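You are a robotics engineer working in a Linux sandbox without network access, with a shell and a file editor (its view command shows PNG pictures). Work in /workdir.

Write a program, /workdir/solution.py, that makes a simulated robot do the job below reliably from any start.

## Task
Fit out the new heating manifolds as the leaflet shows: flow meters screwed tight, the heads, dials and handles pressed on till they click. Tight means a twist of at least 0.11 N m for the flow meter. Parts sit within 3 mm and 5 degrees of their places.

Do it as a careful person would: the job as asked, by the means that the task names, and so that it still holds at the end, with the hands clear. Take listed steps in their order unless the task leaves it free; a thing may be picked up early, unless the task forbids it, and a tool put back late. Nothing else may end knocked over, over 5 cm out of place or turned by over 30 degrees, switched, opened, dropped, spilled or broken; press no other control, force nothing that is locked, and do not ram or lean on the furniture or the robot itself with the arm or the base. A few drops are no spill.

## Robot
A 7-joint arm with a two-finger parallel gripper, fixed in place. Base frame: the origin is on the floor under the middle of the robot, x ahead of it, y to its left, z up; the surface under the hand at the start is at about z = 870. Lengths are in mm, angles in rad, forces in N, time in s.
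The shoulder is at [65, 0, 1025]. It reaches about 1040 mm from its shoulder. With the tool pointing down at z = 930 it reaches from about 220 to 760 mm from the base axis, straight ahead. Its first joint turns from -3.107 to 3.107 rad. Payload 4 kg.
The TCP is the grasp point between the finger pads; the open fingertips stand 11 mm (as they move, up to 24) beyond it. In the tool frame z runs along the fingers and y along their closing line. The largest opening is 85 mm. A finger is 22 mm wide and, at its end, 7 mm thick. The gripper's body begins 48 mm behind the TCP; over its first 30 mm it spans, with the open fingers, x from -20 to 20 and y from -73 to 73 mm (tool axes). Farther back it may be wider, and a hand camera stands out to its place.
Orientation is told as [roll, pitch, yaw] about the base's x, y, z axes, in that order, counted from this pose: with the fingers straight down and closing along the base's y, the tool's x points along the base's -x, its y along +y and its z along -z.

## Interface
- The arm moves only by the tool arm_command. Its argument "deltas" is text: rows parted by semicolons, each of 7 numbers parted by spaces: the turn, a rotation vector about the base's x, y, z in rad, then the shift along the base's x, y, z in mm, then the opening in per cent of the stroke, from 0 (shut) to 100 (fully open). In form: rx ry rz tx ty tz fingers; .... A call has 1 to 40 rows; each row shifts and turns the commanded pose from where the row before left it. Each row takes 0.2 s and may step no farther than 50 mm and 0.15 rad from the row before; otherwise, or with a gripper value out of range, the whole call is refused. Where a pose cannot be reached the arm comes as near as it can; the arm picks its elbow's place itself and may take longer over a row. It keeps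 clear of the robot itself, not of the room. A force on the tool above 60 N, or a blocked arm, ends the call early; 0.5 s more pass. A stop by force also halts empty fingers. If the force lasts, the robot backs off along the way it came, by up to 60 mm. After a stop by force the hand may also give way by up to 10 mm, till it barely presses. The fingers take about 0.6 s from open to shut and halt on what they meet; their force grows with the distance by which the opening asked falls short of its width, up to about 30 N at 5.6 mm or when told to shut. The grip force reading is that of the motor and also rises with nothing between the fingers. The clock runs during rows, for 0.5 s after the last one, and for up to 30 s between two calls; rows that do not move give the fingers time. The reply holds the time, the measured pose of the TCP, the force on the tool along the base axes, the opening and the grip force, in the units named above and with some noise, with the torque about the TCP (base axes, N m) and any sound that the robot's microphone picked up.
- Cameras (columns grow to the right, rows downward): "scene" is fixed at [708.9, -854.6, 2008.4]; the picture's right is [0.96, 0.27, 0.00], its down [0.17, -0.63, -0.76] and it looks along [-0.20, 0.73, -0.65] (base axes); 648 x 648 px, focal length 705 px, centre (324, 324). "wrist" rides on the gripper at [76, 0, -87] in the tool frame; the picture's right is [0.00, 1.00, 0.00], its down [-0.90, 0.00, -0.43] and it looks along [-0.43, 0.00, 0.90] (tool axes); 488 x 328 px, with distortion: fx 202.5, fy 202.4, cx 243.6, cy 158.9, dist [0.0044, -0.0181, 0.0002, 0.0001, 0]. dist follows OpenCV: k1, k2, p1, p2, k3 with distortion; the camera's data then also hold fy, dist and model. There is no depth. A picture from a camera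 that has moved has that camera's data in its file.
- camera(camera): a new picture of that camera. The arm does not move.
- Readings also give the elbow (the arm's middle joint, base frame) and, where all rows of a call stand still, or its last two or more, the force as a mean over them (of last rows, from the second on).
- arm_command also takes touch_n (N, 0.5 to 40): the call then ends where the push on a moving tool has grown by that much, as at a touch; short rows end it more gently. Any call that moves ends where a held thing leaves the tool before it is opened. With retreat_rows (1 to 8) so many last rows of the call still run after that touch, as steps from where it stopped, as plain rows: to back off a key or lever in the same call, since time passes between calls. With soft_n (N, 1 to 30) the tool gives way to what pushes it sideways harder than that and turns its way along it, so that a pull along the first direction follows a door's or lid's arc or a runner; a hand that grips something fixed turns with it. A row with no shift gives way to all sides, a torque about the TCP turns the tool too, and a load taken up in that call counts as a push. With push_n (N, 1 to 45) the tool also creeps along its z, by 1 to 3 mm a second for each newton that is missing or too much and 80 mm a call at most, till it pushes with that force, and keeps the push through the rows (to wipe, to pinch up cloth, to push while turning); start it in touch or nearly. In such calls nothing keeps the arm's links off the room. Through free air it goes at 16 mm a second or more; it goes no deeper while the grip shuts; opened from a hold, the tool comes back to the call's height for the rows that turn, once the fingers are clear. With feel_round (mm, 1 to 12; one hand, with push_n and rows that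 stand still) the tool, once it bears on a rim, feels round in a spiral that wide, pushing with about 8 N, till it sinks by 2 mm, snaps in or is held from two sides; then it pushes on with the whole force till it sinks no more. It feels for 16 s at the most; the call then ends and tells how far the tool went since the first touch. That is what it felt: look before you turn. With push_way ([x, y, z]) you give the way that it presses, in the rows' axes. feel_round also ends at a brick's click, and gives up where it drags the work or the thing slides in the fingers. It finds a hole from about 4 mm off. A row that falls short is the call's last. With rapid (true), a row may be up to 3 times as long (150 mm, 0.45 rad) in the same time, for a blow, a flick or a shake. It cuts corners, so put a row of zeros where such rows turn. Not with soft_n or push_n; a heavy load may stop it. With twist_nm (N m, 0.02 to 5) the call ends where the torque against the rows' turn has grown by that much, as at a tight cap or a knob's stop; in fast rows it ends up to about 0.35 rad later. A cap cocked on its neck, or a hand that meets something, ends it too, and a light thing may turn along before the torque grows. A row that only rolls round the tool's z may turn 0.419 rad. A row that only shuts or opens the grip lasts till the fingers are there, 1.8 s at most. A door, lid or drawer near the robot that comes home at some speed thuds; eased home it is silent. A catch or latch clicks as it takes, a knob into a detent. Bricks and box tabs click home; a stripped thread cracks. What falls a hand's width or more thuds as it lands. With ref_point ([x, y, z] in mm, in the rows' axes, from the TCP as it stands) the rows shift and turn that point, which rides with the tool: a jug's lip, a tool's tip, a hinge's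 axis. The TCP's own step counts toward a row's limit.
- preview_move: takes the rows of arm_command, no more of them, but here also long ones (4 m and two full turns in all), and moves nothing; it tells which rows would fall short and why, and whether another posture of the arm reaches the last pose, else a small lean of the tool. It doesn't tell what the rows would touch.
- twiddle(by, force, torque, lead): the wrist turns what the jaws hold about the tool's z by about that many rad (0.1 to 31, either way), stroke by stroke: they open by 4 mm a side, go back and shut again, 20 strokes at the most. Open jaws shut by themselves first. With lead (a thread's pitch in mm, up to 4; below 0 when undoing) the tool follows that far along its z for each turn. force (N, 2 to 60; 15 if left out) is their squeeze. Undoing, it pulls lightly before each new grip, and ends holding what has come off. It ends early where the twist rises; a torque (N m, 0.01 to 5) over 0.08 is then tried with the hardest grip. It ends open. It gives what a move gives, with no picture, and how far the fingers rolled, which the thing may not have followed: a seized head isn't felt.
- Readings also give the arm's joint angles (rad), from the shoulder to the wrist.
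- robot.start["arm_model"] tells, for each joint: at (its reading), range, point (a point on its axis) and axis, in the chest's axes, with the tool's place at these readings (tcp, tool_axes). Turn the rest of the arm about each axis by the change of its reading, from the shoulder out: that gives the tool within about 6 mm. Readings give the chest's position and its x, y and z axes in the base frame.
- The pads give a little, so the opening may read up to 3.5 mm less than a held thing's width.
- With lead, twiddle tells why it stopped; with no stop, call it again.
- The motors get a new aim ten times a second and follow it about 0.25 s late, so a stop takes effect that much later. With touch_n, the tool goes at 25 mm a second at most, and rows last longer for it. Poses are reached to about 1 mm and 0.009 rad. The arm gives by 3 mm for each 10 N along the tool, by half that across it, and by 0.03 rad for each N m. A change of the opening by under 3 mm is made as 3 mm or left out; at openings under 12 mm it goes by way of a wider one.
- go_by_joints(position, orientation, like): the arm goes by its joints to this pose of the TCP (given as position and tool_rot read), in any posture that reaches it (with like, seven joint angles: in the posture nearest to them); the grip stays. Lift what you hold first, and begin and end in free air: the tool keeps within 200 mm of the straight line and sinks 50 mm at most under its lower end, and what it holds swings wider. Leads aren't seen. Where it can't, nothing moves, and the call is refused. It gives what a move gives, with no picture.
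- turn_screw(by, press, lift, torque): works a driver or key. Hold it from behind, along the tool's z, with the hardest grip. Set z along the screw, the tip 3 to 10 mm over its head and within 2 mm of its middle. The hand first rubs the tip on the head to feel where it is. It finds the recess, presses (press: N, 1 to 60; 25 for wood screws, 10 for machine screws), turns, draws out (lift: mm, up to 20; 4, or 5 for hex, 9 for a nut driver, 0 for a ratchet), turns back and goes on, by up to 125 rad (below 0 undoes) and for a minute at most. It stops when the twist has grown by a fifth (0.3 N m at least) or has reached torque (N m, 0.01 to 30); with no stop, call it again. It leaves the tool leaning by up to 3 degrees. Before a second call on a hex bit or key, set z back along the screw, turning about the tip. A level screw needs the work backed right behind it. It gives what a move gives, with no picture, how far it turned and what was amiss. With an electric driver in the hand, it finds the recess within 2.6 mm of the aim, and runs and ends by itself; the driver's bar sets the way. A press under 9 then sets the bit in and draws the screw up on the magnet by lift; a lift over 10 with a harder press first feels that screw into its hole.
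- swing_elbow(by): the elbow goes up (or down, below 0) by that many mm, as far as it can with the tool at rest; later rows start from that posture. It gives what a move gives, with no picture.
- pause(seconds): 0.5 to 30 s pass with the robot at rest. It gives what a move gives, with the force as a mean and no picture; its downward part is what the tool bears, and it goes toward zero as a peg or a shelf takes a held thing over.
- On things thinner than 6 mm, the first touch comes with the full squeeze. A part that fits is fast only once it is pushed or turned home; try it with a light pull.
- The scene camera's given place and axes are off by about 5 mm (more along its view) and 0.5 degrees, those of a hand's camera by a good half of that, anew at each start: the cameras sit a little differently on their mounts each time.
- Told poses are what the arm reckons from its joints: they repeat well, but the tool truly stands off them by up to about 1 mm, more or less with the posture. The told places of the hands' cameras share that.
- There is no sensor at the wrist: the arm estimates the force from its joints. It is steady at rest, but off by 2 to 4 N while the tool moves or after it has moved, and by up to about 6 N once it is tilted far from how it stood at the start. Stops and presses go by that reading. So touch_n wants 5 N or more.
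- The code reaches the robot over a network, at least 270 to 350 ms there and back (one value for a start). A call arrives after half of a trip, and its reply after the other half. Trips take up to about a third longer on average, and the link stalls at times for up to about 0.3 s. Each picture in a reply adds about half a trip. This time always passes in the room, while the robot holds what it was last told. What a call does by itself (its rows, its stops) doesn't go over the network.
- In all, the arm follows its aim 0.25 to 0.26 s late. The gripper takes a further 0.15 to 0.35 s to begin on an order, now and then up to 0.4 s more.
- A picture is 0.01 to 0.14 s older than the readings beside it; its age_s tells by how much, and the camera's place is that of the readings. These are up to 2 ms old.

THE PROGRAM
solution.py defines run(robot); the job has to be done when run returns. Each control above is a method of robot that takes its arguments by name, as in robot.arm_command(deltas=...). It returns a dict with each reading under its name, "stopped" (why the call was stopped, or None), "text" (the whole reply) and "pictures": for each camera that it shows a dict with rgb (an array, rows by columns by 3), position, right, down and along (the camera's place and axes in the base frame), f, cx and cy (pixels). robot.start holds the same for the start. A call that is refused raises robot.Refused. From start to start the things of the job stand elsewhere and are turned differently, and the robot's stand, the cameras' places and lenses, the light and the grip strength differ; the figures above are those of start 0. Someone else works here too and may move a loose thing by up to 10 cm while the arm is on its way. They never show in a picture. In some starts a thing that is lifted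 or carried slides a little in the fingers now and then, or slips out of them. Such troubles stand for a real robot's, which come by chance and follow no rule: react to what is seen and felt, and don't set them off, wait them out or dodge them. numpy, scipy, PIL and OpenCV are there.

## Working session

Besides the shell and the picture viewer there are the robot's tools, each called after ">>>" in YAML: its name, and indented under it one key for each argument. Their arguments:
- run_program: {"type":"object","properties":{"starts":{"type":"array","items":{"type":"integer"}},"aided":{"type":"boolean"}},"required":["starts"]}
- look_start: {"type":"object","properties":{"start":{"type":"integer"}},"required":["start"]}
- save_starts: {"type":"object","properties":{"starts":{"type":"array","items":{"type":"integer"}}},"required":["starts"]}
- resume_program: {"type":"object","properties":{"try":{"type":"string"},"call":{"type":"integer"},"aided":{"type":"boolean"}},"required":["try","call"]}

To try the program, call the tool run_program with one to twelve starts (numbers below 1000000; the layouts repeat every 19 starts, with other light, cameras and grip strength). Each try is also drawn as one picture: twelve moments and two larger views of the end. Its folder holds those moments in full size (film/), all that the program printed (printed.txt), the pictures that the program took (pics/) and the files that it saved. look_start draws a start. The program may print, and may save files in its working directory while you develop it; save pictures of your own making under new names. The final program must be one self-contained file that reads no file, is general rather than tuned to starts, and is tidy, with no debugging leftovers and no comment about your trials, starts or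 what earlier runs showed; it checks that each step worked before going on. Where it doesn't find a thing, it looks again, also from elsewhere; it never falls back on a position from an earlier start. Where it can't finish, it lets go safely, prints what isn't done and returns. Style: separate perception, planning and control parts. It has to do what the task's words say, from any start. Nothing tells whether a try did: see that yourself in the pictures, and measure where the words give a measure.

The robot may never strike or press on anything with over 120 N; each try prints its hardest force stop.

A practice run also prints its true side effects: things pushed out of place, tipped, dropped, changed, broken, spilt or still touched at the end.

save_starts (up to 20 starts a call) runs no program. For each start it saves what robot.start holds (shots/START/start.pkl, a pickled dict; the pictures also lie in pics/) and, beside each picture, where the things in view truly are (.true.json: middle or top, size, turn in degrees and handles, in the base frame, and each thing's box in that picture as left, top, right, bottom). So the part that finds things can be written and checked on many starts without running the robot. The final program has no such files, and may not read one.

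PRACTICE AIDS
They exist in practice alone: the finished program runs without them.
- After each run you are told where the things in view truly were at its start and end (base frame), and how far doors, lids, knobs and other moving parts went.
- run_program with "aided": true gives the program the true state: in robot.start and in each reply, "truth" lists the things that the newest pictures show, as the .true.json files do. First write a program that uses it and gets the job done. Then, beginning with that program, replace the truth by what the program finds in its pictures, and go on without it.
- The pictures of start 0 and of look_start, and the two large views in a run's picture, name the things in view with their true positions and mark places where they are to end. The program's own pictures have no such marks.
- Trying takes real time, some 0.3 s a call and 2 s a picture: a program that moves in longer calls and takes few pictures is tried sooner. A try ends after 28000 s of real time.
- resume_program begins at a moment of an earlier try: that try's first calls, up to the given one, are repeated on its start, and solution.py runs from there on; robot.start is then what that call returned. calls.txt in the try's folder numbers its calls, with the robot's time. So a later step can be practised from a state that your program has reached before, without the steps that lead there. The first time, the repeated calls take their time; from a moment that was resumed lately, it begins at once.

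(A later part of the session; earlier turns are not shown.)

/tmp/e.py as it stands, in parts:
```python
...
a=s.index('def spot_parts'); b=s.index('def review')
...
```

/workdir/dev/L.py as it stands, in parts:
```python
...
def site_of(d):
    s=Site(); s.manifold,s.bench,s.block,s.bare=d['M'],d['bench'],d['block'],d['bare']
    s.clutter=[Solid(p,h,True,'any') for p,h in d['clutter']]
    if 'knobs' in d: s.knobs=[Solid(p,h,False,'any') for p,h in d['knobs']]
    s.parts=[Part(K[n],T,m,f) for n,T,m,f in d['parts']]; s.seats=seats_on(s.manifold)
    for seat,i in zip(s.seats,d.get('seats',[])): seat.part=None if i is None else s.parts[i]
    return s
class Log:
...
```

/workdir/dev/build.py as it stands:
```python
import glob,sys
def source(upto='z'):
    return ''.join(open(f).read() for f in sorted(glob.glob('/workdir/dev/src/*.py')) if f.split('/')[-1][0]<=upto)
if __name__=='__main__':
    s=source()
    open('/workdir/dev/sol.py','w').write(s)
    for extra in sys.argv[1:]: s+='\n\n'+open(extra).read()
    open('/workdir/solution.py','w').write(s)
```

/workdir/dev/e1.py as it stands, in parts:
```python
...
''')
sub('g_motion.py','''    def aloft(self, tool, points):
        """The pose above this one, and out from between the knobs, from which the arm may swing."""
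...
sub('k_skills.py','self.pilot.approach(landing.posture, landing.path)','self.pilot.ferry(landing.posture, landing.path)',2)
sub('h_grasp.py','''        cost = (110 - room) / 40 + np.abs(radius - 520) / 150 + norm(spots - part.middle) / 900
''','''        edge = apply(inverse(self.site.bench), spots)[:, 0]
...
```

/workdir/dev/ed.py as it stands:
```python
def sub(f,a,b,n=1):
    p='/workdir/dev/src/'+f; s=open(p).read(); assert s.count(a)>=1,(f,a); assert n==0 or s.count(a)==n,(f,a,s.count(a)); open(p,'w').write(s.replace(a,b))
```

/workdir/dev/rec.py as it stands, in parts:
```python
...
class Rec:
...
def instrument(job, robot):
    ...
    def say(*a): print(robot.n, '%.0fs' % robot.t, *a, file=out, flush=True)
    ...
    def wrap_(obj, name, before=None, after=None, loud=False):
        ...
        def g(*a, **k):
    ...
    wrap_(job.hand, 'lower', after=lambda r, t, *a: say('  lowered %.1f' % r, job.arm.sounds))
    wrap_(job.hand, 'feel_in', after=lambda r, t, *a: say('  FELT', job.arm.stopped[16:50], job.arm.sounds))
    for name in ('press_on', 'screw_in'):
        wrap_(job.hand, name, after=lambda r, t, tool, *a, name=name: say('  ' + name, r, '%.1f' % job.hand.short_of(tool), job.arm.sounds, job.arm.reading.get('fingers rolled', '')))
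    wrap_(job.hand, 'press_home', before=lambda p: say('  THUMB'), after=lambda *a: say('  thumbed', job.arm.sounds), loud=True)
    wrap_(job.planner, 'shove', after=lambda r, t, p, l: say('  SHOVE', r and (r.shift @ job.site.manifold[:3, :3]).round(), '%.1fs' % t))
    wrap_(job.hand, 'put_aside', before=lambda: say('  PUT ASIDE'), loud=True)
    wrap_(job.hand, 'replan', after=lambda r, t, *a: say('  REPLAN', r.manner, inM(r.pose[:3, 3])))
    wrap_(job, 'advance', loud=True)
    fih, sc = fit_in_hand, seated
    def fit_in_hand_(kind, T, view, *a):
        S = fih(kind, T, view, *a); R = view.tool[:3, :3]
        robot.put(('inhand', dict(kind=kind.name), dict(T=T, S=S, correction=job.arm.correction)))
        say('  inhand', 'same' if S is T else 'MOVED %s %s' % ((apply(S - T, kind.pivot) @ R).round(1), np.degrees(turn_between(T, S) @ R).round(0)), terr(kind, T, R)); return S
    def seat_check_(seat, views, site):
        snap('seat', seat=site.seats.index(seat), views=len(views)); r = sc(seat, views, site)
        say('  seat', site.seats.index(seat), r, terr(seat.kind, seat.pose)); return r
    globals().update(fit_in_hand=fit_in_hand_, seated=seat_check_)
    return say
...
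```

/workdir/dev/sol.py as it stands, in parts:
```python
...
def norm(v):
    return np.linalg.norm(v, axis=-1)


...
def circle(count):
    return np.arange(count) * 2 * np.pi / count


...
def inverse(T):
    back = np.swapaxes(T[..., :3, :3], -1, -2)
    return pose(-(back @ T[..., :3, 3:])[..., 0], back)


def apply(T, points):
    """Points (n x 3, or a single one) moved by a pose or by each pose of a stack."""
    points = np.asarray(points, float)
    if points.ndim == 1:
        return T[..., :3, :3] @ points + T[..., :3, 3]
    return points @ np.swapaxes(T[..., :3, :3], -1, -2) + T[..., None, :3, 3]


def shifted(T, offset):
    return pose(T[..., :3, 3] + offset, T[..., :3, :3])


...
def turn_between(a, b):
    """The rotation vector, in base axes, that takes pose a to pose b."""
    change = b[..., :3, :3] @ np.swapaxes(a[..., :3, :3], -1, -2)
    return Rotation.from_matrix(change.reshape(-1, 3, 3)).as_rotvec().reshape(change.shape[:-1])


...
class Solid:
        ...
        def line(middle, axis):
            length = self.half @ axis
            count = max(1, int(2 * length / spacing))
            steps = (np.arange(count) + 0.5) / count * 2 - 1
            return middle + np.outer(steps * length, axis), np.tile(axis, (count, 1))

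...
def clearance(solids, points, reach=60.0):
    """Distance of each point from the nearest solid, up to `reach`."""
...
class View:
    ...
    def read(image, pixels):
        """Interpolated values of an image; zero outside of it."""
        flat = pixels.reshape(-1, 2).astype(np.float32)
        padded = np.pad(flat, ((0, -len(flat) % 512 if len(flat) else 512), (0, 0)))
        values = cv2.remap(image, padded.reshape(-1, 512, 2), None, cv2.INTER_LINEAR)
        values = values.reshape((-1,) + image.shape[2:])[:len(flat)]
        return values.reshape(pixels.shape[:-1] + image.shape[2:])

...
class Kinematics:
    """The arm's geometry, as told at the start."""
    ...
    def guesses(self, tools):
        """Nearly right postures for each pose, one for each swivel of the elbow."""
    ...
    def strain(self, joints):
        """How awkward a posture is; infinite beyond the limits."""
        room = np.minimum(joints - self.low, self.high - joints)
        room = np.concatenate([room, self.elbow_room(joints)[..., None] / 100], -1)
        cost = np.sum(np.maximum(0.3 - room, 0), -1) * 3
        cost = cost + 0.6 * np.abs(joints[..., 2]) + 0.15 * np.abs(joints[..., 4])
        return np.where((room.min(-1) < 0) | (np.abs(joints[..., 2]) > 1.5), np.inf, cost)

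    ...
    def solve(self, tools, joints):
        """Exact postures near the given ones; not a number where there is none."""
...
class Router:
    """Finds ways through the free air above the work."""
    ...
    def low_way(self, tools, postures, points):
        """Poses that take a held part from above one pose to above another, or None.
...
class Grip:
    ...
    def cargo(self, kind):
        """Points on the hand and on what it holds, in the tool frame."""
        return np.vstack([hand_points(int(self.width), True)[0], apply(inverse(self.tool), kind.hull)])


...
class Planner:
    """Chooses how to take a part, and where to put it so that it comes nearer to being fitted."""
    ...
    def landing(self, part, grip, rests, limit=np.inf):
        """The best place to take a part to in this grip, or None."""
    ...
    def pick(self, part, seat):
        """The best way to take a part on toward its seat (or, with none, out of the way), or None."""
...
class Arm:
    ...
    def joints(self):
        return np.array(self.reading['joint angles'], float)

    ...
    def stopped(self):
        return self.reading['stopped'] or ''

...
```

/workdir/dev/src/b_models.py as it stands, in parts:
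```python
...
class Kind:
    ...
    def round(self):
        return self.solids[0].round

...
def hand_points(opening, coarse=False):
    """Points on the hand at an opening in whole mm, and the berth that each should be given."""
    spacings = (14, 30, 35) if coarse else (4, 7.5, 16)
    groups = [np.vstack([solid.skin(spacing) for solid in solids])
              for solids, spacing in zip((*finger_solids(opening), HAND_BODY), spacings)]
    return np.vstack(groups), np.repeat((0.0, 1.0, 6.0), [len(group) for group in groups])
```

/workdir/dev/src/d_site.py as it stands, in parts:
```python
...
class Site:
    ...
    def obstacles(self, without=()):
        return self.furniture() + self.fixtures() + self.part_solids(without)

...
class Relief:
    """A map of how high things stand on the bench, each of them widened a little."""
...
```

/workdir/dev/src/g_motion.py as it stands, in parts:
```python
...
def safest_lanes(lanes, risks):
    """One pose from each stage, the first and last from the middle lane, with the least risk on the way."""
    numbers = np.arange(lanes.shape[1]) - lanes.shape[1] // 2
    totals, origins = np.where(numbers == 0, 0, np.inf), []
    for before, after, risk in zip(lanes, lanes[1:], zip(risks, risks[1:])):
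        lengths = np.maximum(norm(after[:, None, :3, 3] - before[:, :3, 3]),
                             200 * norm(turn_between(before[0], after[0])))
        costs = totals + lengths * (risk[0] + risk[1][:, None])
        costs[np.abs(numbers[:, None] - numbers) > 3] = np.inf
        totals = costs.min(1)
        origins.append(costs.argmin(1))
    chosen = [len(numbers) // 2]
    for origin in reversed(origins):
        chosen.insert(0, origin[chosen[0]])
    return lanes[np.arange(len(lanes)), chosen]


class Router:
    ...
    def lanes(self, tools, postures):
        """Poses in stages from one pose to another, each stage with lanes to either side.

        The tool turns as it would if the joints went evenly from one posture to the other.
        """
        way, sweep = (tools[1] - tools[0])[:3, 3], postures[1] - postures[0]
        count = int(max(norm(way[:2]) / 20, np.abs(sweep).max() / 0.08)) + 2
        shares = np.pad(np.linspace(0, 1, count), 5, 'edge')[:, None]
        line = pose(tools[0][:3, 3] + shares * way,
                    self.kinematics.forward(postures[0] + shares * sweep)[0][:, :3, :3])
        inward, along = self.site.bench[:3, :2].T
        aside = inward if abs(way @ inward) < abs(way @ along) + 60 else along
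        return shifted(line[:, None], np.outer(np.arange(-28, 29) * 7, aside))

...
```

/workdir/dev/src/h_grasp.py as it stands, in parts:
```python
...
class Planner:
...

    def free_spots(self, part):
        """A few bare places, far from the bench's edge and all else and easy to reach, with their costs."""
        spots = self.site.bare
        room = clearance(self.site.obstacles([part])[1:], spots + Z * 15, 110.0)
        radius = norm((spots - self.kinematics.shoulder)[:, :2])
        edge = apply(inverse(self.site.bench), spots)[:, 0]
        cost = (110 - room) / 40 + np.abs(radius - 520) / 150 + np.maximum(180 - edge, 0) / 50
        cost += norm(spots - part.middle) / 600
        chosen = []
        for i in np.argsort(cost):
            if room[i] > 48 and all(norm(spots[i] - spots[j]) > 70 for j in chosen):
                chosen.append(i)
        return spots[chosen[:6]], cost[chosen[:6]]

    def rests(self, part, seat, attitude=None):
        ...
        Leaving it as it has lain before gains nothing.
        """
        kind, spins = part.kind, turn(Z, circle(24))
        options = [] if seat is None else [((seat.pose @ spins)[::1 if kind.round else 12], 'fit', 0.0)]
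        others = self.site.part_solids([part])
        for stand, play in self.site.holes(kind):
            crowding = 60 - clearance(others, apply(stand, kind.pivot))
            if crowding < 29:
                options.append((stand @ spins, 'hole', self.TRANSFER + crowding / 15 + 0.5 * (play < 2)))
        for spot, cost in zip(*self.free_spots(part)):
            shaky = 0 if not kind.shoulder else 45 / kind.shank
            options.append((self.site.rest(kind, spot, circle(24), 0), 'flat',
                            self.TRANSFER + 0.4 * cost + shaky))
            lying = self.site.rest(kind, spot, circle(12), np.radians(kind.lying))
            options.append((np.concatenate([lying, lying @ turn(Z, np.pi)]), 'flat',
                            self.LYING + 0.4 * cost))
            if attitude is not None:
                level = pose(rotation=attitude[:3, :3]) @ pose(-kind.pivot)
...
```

```bash
cd /workdir/dev; export OMP_NUM_THREADS=1; cat > lw1.py <<'EOF'
from L import *
tag=sys.argv[1]; L=Log(tag); kin=Kinematics(L.start); ims=[]
for n,kw,r in L.sites:
    if kw['tag']!='pick': continue
    site=site_of(r); part=site.parts[kw['part']]; seat=None if kw['seat'] is None else site.seats[kw['seat']]
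    ro=Router(kin,site); pl=Planner(kin,site,ro); k=pl.pick(part,seat)
    if k is None: continue
    site.parts.remove(part); a=shifted(k.path[2],k.way_out*45); q=kin.solve(a,k.posture); pts=k.grip.cargo(part.kind)
    t=time.time(); way=ro.low_way((a,k.landing.path[1]),(q,k.landing.posture),pts); t=time.time()-t
    Mi=inverse(site.manifold); s='%d %s %s->%s %s'%(n,part.kind.name[-6:],apply(Mi,a[:3,3]).round().astype(int).tolist(),apply(Mi,k.landing.path[1][:3,3]).round().astype(int).tolist(),k.landing.manner)
    if way is None: print(s,'NONE'); continue
    full=np.concatenate([[a],way,[k.landing.path[1]]]); fine=np.linspace(way[:-1],way[1:],4).reshape(-1,4,4) if len(way)>1 else way
    P=np.vstack([hand_points(int(k.grip.width))[0],apply(inverse(k.grip.tool),part.kind.skin)])
    c=clearance(site.obstacles(),apply(fine,P),30.).min()
    z=way[:,2,3]-870; ln=norm(np.diff(full[:,:3,3],axis=0)).sum()
    qq=q; jump=0
    for T in way:
        q2=kin.solve(T,qq); jump=max(jump,np.abs(q2-qq).max()); qq=q2
    print(s,'n%d len%.0f z%.0f/%.0f/%.0f clear%.0f jump%.2f dq%.2f strain%.1f %.2fs'%(len(way),ln,z.min(),np.median(z),z.max(),c,jump,np.abs(qq-k.landing.posture).max(),kin.strain(qq),t),flush=True)
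    R=Relief(site); im=cv2.cvtColor(np.uint8(np.clip(255-R.tops*1.5,0,255)),cv2.COLOR_GRAY2BGR); im[:,50]=(0,0,0)
    p=apply(R.frame,full[:,:3,3])
    for u,v in zip(p,p[1:]): cv2.line(im,tuple(np.int32(u[:2]/3).tolist()),tuple(np.int32(v[:2]/3).tolist()),(int(np.clip(255-(u[2]-60)*2.5,0,255)),0,int(np.clip((u[2]-60)*2.5,0,255))),2)
    cv2.circle(im,tuple(np.int32(p[0,:2]/3).tolist()),4,(0,160,0),-1); ims.append(im[80:520,40:185])
    if len(ims)==30: break
rows=[np.hstack(ims[i:i+10]+[ims[0]*0]*(10-len(ims[i:i+10]))) for i in range(0,len(ims),10)]
cv2.imwrite('a.png',np.vstack(rows))
EOF
python lw1.py 24_126
```

```text
49 handle [110, -290, 69]->[65, -390, 59] flat n11 len122 z68/68/69 clear21 jump0.08 dq0.17 strain0.0 0.05s
70  meter [-11, 117, 90]->[160, -69, 69] flat n19 len342 z77/79/127 clear18 jump0.10 dq0.17 strain0.0 0.07s
92  meter [0, 22, 82]->[79, -631, 60] flat n38 len808 z69/69/120 clear14 jump0.10 dq0.30 strain0.0 0.09s
95  meter [-92, 118, 83]->[145, 111, 66] flat n51 len454 z76/83/109 clear18 jump0.09 dq0.19 strain0.1 0.13s
119  meter [0, 22, 82]->[79, -630, 60] flat n38 len808 z69/69/120 clear14 jump0.10 dq0.28 strain0.0 0.08s
142 insert [217, -15, 83]->[52, -93, 133] fit n43 len486 z85/88/134 clear18 jump0.12 dq0.12 strain0.4 0.09s
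169 insert [169, 176, 87]->[36, -133, 138] fit n19 len373 z87/92/138 clear14 jump0.09 dq0.09 strain0.0 0.05s
188 insert [32, 132, 89]->[41, -183, 139] fit n24 len429 z89/95/140 clear14 jump0.10 dq0.09 strain0.0 0.05s
208 insert [156, 38, 86]->[42, -233, 136] fit n21 len351 z86/89/137 clear14 jump0.10 dq0.09 strain0.0 0.05s
229 e head [-54, -582, 79]->[83, -626, 59] flat n15 len233 z77/85/90 clear28 jump0.12 dq0.40 strain0.5 0.04s
253 e head [-60, -579, 87]->[42, -83, 146] fit n36 len714 z87/87/157 clear18 jump0.09 dq0.03 strain0.0 0.06s
278 e head [41, -512, 78]->[28, -547, 78] flat n26 len251 z79/93/97 clear29 jump0.18 dq0.11 strain0.2 0.06s
301 e head [-61, -560, 87]->[42, -133, 146] fit n27 len627 z87/87/180 clear16 jump0.10 dq0.03 strain0.0 0.06s
318 e head [-24, -412, 75]->[60, -399, 65] flat n6 len94 z75/75/76 clear25 jump0.06 dq0.17 strain0.0 0.03s
338 e head [-55, -554, 73]->[35, -528, 68] flat n14 len291 z81/86/88 clear25 jump0.12 dq0.39 strain0.4 0.04s
360 e head [-61, -559, 87]->[42, -133, 146] fit n34 len643 z87/87/180 clear14 jump0.09 dq0.14 strain0.1 0.08s
385 e head [164, -496, 81]->[47, -472, 79] flat n37 len179 z81/92/97 clear30 jump0.11 dq0.10 strain0.2 0.09s
409 e head [-61, -560, 87]->[42, -183, 146] fit n24 len539 z87/87/180 clear21 jump0.10 dq0.03 strain0.0 0.06s
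434 e head [173, -218, 78]->[53, -472, 65] flat n38 len340 z78/81/86 clear14 jump0.10 dq0.15 strain0.2 0.10s
571  meter [160, 322, 79]->[64, -453, 70] flat n41 len819 z79/80/85 clear14 jump0.04 dq0.17 strain0.0 0.08s
594  meter [156, -114, 73]->[-87, 239, 84] hole n24 len491 z84/117/133 clear17 jump0.09 dq0.50 strain0.2 0.05s
619  meter [-74, 227, 104]->[-42, -58, 145] fit n21 len469 z92/98/146 clear18 jump0.10 dq0.15 strain0.0 0.05s
647  meter [-64, -415, 73]->[-87, 239, 84] hole n34 len765 z74/118/169 clear18 jump0.09 dq0.55 strain0.3 0.07s
674  meter [-74, 226, 104]->[-42, -108, 145] fit n20 len446 z98/111/173 clear18 jump0.12 dq0.10 strain0.1 0.05s
703  meter [-72, -569, 73]->[-87, 239, 84] hole NONE
729  meter [-74, 227, 104]->[-42, -158, 145] fit n22 len492 z104/124/173 clear16 jump0.12 dq0.10 strain0.0 0.05s
761  meter [-50, -709, 73]->[-87, 239, 84] hole n54 len1177 z74/81/144 clear14 jump0.09 dq0.67 strain0.5 0.10s
779  meter [1, -634, 73]->[-87, 239, 84] hole n50 len1043 z74/81/97 clear14 jump0.08 dq0.66 strain0.5 0.09s
802  meter [-75, 226, 104]->[-42, -208, 145] fit n33 len743 z90/90/186 clear18 jump0.11 dq0.11 strain0.1 0.06s
831 e dial [-56, 389, 72]->[49, -404, 63] flat n42 len913 z74/115/170 clear18 jump0.09 dq0.15 strain0.2 0.11s
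853 e dial [33, -438, 73]->[-80, 175, 88] hole n34 len765 z75/128/178 clear18 jump0.11 dq0.25 strain0.1 0.07s
```

View /workdir/dev/a.png

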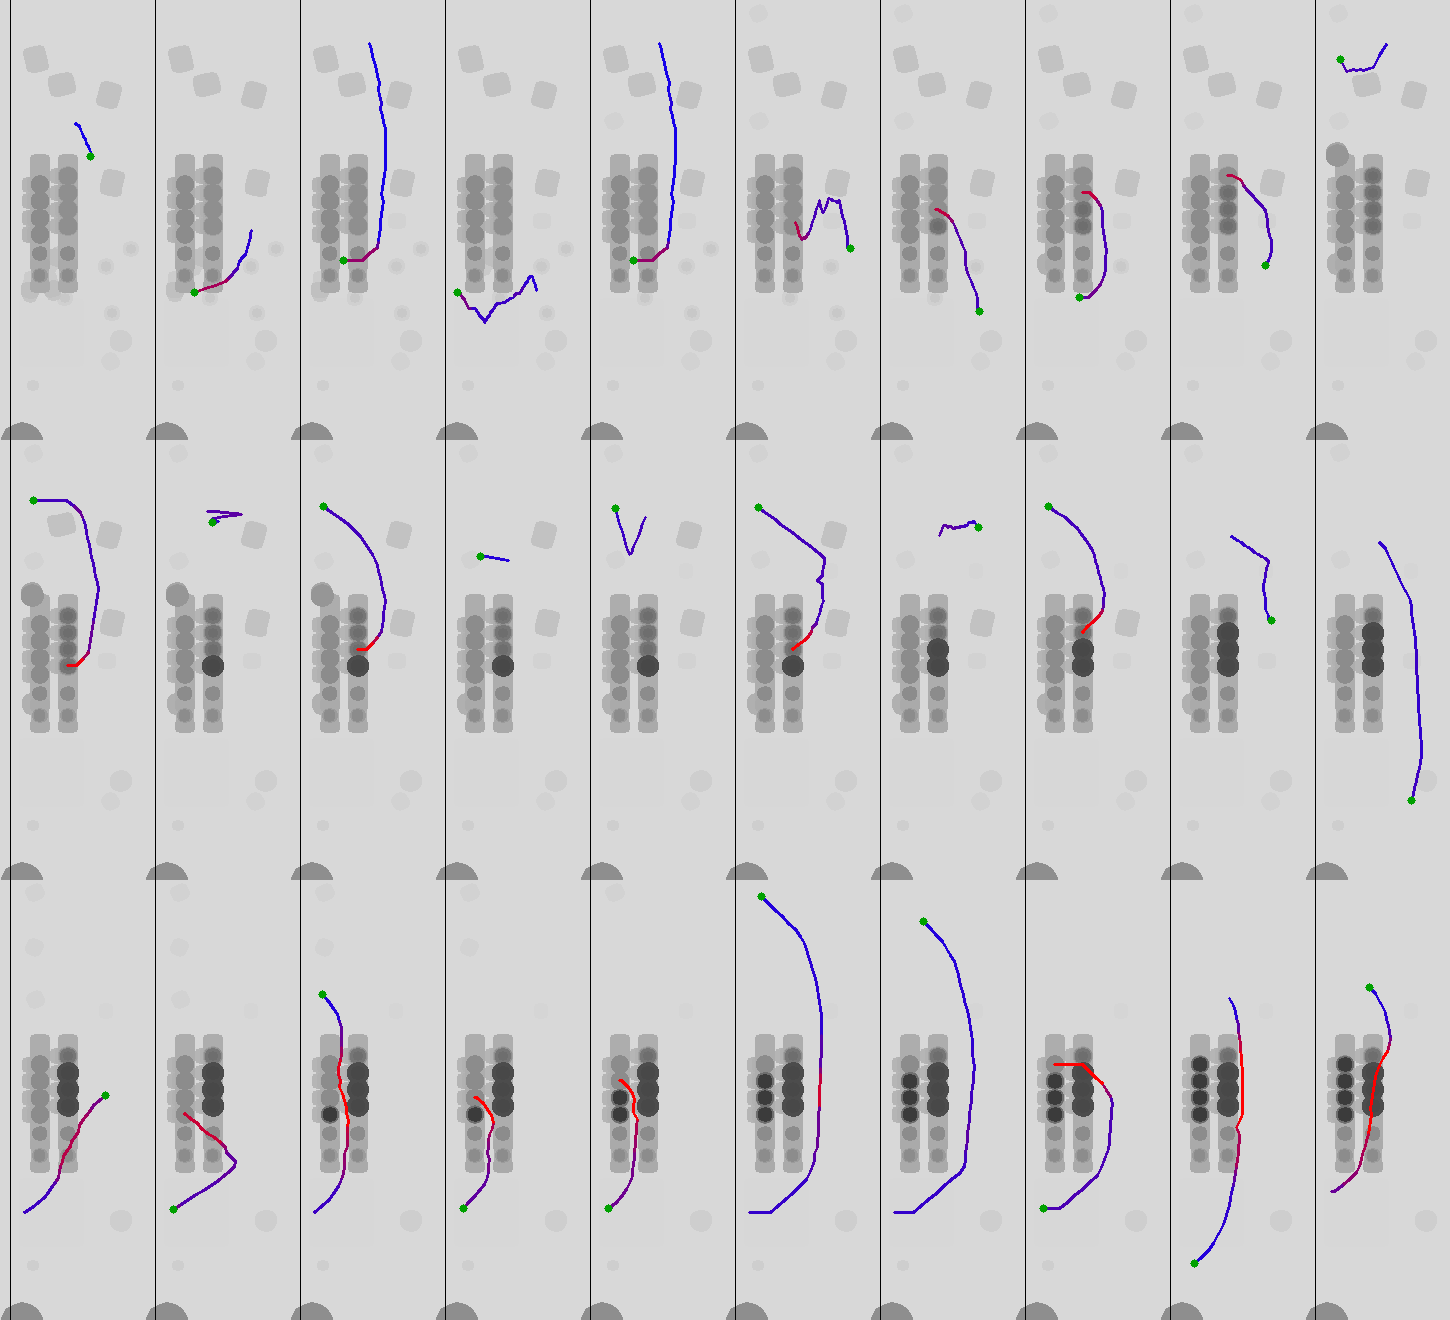

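```bash
cd /workdir/dev; export OMP_NUM_THREADS=1; cat > e2.py <<'EOF'
from ed import *
sub('g_motion.py','''        lengths = np.maximum(norm(after[:, None, :3, 3] - before[:, :3, 3]),
                             200 * norm(turn_between(before[0], after[0])))
''','''        lengths = np.hypot(norm(after[:, None, :3, 3] - before[:, :3, 3]),
                           200 * norm(turn_between(before[0], after[0])))
''')
sub('g_motion.py',"np.pad(np.linspace(0, 1, count), 5, 'edge')","np.pad(np.linspace(0, 1, count), 7, 'edge')")
sub('g_motion.py',"np.arange(-28, 29) * 7","np.arange(-40, 41) * 7")
sub('h_grasp.py','''        edge = apply(inverse(self.site.bench), spots)[:, 0]
        cost = (110 - room) / 40 + np.abs(radius - 520) / 150 + np.maximum(180 - edge, 0) / 50
        cost += norm(spots - part.middle) / 600
''','''        cost = (110 - room) / 40 + np.abs(radius - 520) / 150 + norm(spots - part.middle) / 600
        cost += self.exposure(spots)
''')
sub('h_grasp.py','''    def free_spots(self, part):
''','''    def exposure(self, points):
        """The risk of handling a part this near to the bench's edge."""
        return np.maximum(180 - apply(inverse(self.site.bench), points)[..., 0], 0) / 50

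    def free_spots(self, part):
''')
sub('h_grasp.py','''                options.append((stand @ spins, 'hole', self.TRANSFER + crowding / 15 + 0.5 * (play < 2)))
''','''                cost = crowding / 15 + 0.5 * (play < 2) + 0.4 * self.exposure(stand[:3, 3])
                options.append((stand @ spins, 'hole', self.TRANSFER + cost))
''')
EOF
python e2.py && python build.py rec.py && (python lw1.py 24_81 > o1.txt & python lw1.py 24_126 > o2.txt; wait); grep -c . o1.txt o2.txt; grep NONE o1.txt o2.txt; cut -c1-130 o1.txt
```

```text
o1.txt:31
o2.txt:32
o1.txt:728  meter [-67, -533, 73]->[51, 239, 83] hole NONE
o2.txt:647  meter [-64, -415, 73]->[51, 239, 84] hole NONE
o2.txt:853 e dial [33, -438, 73]->[58, 175, 88] hole NONE
52  meter [3, 34, 82]->[154, -212, 59] flat n63 len479 z69/72/119 clear14 jump0.10 dq0.21 strain0.1 0.26s
75  meter [-112, -27, 80]->[160, -216, 70] flat n18 len435 z89/128/130 clear18 jump0.16 dq0.15 strain0.0 0.08s
98 insert [95, 132, 86]->[42, -83, 136] fit n14 len264 z86/86/137 clear18 jump0.11 dq0.03 strain0.0 0.06s
117 insert [60, 136, 83]->[42, -126, 138] fit n20 len346 z88/89/139 clear17 jump0.09 dq0.09 strain0.0 0.07s
139 insert [192, -16, 89]->[44, -183, 139] fit n37 len306 z89/89/139 clear14 jump0.11 dq0.11 strain0.1 0.12s
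162 insert [215, 140, 83]->[49, -221, 133] fit n48 len463 z85/88/134 clear14 jump0.11 dq0.57 strain0.4 0.19s
188 e head [162, -122, 80]->[160, -125, 70] flat n27 len35 z81/82/83 clear14 jump0.08 dq0.17 strain0.1 0.11s
205 e head [186, -351, 78]->[156, -354, 67] flat n48 len76 z79/81/85 clear14 jump0.09 dq0.32 strain0.2 0.18s
230 e head [160, -340, 87]->[42, -83, 146] fit n20 len355 z87/87/157 clear14 jump0.10 dq0.07 strain0.0 0.08s
255 e head [64, -403, 76]->[102, -409, 61] flat n42 len127 z74/80/81 clear14 jump0.09 dq0.12 strain0.2 0.16s
279 e head [100, -421, 87]->[42, -133, 146] fit n48 len450 z87/87/179 clear14 jump0.09 dq0.11 strain0.1 0.21s
306 e head [215, -498, 56]->[115, -428, 86] flat n37 len171 z73/92/100 clear27 jump0.09 dq0.38 strain0.4 0.13s
331 e head [120, -420, 87]->[42, -183, 146] fit n14 len340 z87/87/179 clear21 jump0.08 dq0.02 strain0.0 0.07s
359 e head [165, -90, 82]->[160, -110, 63] flat n41 len80 z73/83/85 clear14 jump0.09 dq0.13 strain0.2 0.16s
384 e head [163, -129, 74]->[122, -411, 68] flat n20 len353 z79/86/123 clear15 jump0.08 dq0.13 strain0.2 0.08s
402 e head [184, -85, 74]->[122, -411, 68] flat n24 len353 z78/85/88 clear14 jump0.10 dq0.13 strain0.2 0.12s
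420 e head [204, -61, 76]->[122, -409, 61] flat n31 len386 z76/83/85 clear14 jump0.11 dq0.88 strain0.5 0.11s
444 e head [120, -421, 87]->[42, -233, 146] fit n12 len294 z87/87/179 clear21 jump0.09 dq0.02 strain0.0 0.07s
577  meter [131, 321, 77]->[-46, 237, 79] hole n21 len222 z78/82/85 clear18 jump0.11 dq0.09 strain0.2 0.09s
604  meter [-29, 227, 103]->[-42, -58, 145] fit n52 len586 z90/90/170 clear14 jump0.13 dq0.15 strain0.1 0.20s
631  meter [-69, -631, 73]->[51, 239, 83] hole n48 len1061 z73/84/170 clear19 jump0.10 dq0.19 strain0.2 0.15s
648  meter [-21, -631, 73]->[51, 239, 83] hole n45 len976 z74/84/112 clear19 jump0.06 dq0.19 strain0.2 0.19s
671  meter [-29, 228, 103]->[-42, -58, 145] fit n49 len546 z90/90/161 clear17 jump0.10 dq0.13 strain0.1 0.17s
704  meter [-111, 191, 66]->[123, -411, 56] flat n41 len808 z65/65/77 clear14 jump0.08 dq0.17 strain0.1 0.11s
728  meter [-67, -533, 73]->[51, 239, 83] hole NONE
753  meter [-75, 227, 103]->[-42, -108, 145] fit n38 len688 z90/90/186 clear14 jump0.11 dq0.11 strain0.1 0.10s
785  meter [128, -406, 73]->[51, 239, 83] hole n42 len686 z74/77/84 clear14 jump0.09 dq0.15 strain0.2 0.19s
805  meter [113, -296, 74]->[68, 209, 102] hole n27 len613 z80/154/193 clear19 jump0.17 dq0.14 strain0.3 0.10s
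828  meter [-75, 227, 103]->[-42, -158, 145] fit n35 len712 z90/90/186 clear18 jump0.11 dq0.11 strain0.0 0.11s
858  meter [16, 127, 68]->[116, -429, 58] flat n34 len685 z67/67/94 clear14 jump0.09 dq0.17 strain0.1 0.10s
881  meter [113, -434, 73]->[51, 239, 83] hole n35 len788 z74/86/170 clear17 jump0.13 dq0.17 strain0.2 0.12s
```

```bash
cd /workdir/dev; export OMP_NUM_THREADS=1; cat > lw2.py <<'EOF'
from L import *
import sol
tag,N=sys.argv[1],int(sys.argv[2]); L=Log(tag); kin=Kinematics(L.start); np.set_printoptions(precision=2,suppress=True,linewidth=150)
print(kin.low,kin.high)
for n,kw,r in L.sites:
    if kw['tag']!='pick' or n!=N: continue
    site=site_of(r); part=site.parts[kw['part']]; seat=None if kw['seat'] is None else site.seats[kw['seat']]
    ro=Router(kin,site); pl=Planner(kin,site,ro); k=pl.pick(part,seat)
    site.parts.remove(part); a=shifted(k.path[2],k.way_out*45); q=kin.solve(a,k.posture); pts=k.grip.cargo(part.kind)
    print(q,k.landing.posture); e=kin.ease; last=[]
    kin.ease=lambda t:(last.append(t),e(t))[1]
    ro.low_way((a,k.landing.path[1]),(q,k.landing.posture),pts); way=last[-1]; Mi=inverse(site.manifold)
    for T in way[::2]: print((Mi@T)[:3,3].round(),(Mi@T)[:3,2],round(float(e(T)),1),kin.guesses(T)[0])
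EOF
python lw2.py 24_126 647; python lw2.py 24_81 728
```

```text
[-2.98 -2.13 -2.98  0.2  -2.98  0.2  -2.98] [1.95 2.13 2.98 2.46 2.98 1.97 2.98]
[-1.01  0.57 -0.    1.65 -0.62  1.3  -0.84] [ 1.2   1.03  0.23  0.78  0.8   1.67 -1.89]
[ -64. -415.   73.] [ 0.34  0.52 -0.78] 0.1 [-1.01  0.57  0.    1.65 -0.63  1.3  -0.84]
[ -50. -415.   72.] [ 0.34  0.52 -0.78] 0.1 [-0.98  0.59 -0.    1.63 -0.64  1.29 -0.87]
[ -36. -415.   72.] [ 0.34  0.52 -0.78] 0.1 [-0.96  0.61 -0.    1.6  -0.64  1.29 -0.89]
[  -5. -396.   73.] [ 0.27  0.53 -0.8 ] 0.1 [-0.86  0.64 -0.    1.51 -0.61  1.32 -0.98]
[  44. -358.   73.] [ 0.13  0.53 -0.84] 0.1 [-0.69  0.7  -0.    1.35 -0.53  1.39 -1.12]
[  86. -319.   83.] [ 0.    0.5  -0.87] 0.1 [-0.53  0.77  0.    1.14 -0.44  1.52 -1.26]
[ 107. -281.   83.] [-0.12  0.43 -0.89] 0.1 [-0.4   0.83  0.    0.99 -0.36  1.62 -1.34]
[ 107. -242.  111.] [-0.22  0.34 -0.91] 0.3 [-0.28  0.83 -0.    0.88 -0.27  1.74 -1.41]
[  83. -204.  170.] [-0.29  0.23 -0.93] 0.7 [-0.17  0.77  0.    0.8  -0.19  1.91 -1.46]
[  67. -165.  174.] [-0.34  0.1  -0.93] 0.7 [-0.04  0.74 -0.    0.84 -0.1   1.91 -1.48]
[  61. -127.  176.] [-0.36 -0.03 -0.93] 0.8 [ 0.09  0.74  0.    0.83 -0.    1.94 -1.52]
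[ 57. -88. 177.] [-0.35 -0.17 -0.92] 0.9 [ 0.23  0.76 -0.    0.8   0.09  1.97 -1.55]
[ 56. -50. 175.] [-0.3 -0.3 -0.9] inf [ 0.36  0.79 -0.    0.76  0.19  1.99 -1.58]
[ 91. -11. 147.] [-0.23 -0.42 -0.88] inf [ 0.46  0.95  0.    0.56  0.31  2.03 -1.57]
[105.  27.  85.] [-0.13 -0.53 -0.84] 0.8 [ 0.57  1.04 -0.    0.61  0.41  1.91 -1.63]
[112.  65.  85.] [-0.01 -0.6  -0.8 ] 0.8 [ 0.67  1.09  0.    0.53  0.52  1.92 -1.64]
[105. 104.  85.] [ 0.12 -0.66 -0.74] 0.7 [ 0.77  1.1   0.    0.57  0.62  1.88 -1.69]
[ 97. 142.  84.] [ 0.26 -0.68 -0.68] 0.5 [ 0.87  1.11  0.    0.62  0.72  1.82 -1.76]
[ 90. 181.  84.] [ 0.41 -0.68 -0.61] 0.3 [ 0.97  1.11 -0.    0.67  0.82  1.76 -1.84]
[ 69. 219.  84.] [ 0.55 -0.64 -0.54] 0.2 [ 1.07  1.1   0.    0.78  0.92  1.69 -1.97]
[-2.98 -2.13 -2.98  0.2  -2.98  0.2  -2.98] [1.95 2.13 2.98 2.46 2.98 1.97 2.98]
[-1.11  0.81 -0.    1.19 -0.54  1.57 -0.85] [ 1.2   1.03  0.23  0.78  0.8   1.67 -1.89]
[ -67. -533.   73.] [ 0.3   0.54 -0.78] 0.1 [-1.11  0.81 -0.    1.18 -0.54  1.57 -0.85]
[ -19. -495.   73.] [ 0.18  0.55 -0.82] 0.1 [-0.95  0.83  0.    1.11 -0.48  1.59 -0.97]
[  22. -456.   73.] [ 0.06  0.53 -0.85] 0.1 [-0.81  0.86 -0.    1.02 -0.42  1.64 -1.08]
[  49. -418.   74.] [-0.05  0.49 -0.87] 0.1 [-0.68  0.88  0.    0.95 -0.36  1.68 -1.16]
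[  69. -379.   75.] [-0.15  0.42 -0.89] 0.2 [-0.56  0.9   0.    0.88 -0.29  1.73 -1.23]
[  82. -340.   77.] [-0.23  0.34 -0.91] 0.3 [-0.44  0.91  0.    0.84 -0.22  1.76 -1.29]
[  80. -302.  131.] [-0.3   0.25 -0.92] 0.7 [-0.33  0.86  0.    0.75 -0.15  1.91 -1.35]
[  63. -263.  157.] [-0.35  0.14 -0.92] 0.8 [-0.22  0.79 -0.    0.81 -0.07  1.93 -1.38]
[  54. -225.  175.] [-0.38  0.03 -0.92] 0.9 [-0.1   0.74 -0.    0.83  0.01  1.96 -1.42]
[  52. -186.  177.] [-0.39 -0.09 -0.92] 0.9 [ 0.02  0.74 -0.    0.85  0.09  1.95 -1.47]
[  57. -147.  178.] [-0.37 -0.2  -0.91] 1.0 [ 0.15  0.76  0.    0.82  0.16  1.97 -1.51]
[  54. -109.  179.] [-0.33 -0.32 -0.89] 0.9 [ 0.27  0.76 -0.    0.83  0.24  1.97 -1.56]
[ 60. -70. 179.] [-0.27 -0.42 -0.87] 1.1 [ 0.39  0.8  -0.    0.78  0.32  1.99 -1.59]
[ 87. -32. 174.] [-0.19 -0.51 -0.84] inf [ 0.48  0.91  0.    0.6   0.42  2.05 -1.57]
[100.   7.  89.] [-0.1  -0.59 -0.8 ] 0.6 [ 0.58  0.99 -0.    0.73  0.47  1.85 -1.69]
[106.  46.  85.] [ 0.01 -0.65 -0.76] 0.6 [ 0.67  1.04  0.    0.68  0.56  1.85 -1.71]
[105.  84.  84.] [ 0.13 -0.68 -0.72] 0.6 [ 0.76  1.06 -0.    0.67  0.64  1.83 -1.75]
[ 97. 123.  84.] [ 0.25 -0.7  -0.67] 0.4 [ 0.86  1.07 -0.    0.7   0.72  1.79 -1.81]
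[ 89. 161.  83.] [ 0.37 -0.69 -0.62] 0.3 [ 0.94  1.09  0.    0.73  0.8   1.75 -1.87]
[ 73. 200.  83.] [ 0.5  -0.66 -0.56] 0.2 [ 1.03  1.09 -0.    0.78  0.88  1.71 -1.96]
[ 51. 239.  83.] [ 0.61 -0.61 -0.5 ] 0.1 [ 1.13  1.09 -0.    0.85  0.96  1.66 -2.06]
```

```bash
cd /workdir/dev; python - <<'EOF'
s=open('rec.py').read()
s=s.replace("""    wrap_(job, 'advance', loud=True)
""","""    wrap_(job, 'advance', loud=True)
    wrap_(job.pilot.router, 'low_way', after=lambda r, t, *a: r is None and say('  NOLOW'))
    wrap_(job.arm, 'reach', after=lambda r, t, *g: r or say('  SHORT', len(g), job.arm.stopped[:90], '%.1f %.2f' % (norm((job.arm.tool - g[-1])[:3, 3]), norm(turn_between(job.arm.tool, g[-1]))), job.arm.joints.round(2).tolist()))
""")
open('rec.py','w').write(s)
EOF
python build.py rec.py; cp -r src src_w11a; df -h /workdir | tail -1
```

```text
/dev/vda        252G  8.7G   73G  11% /
```

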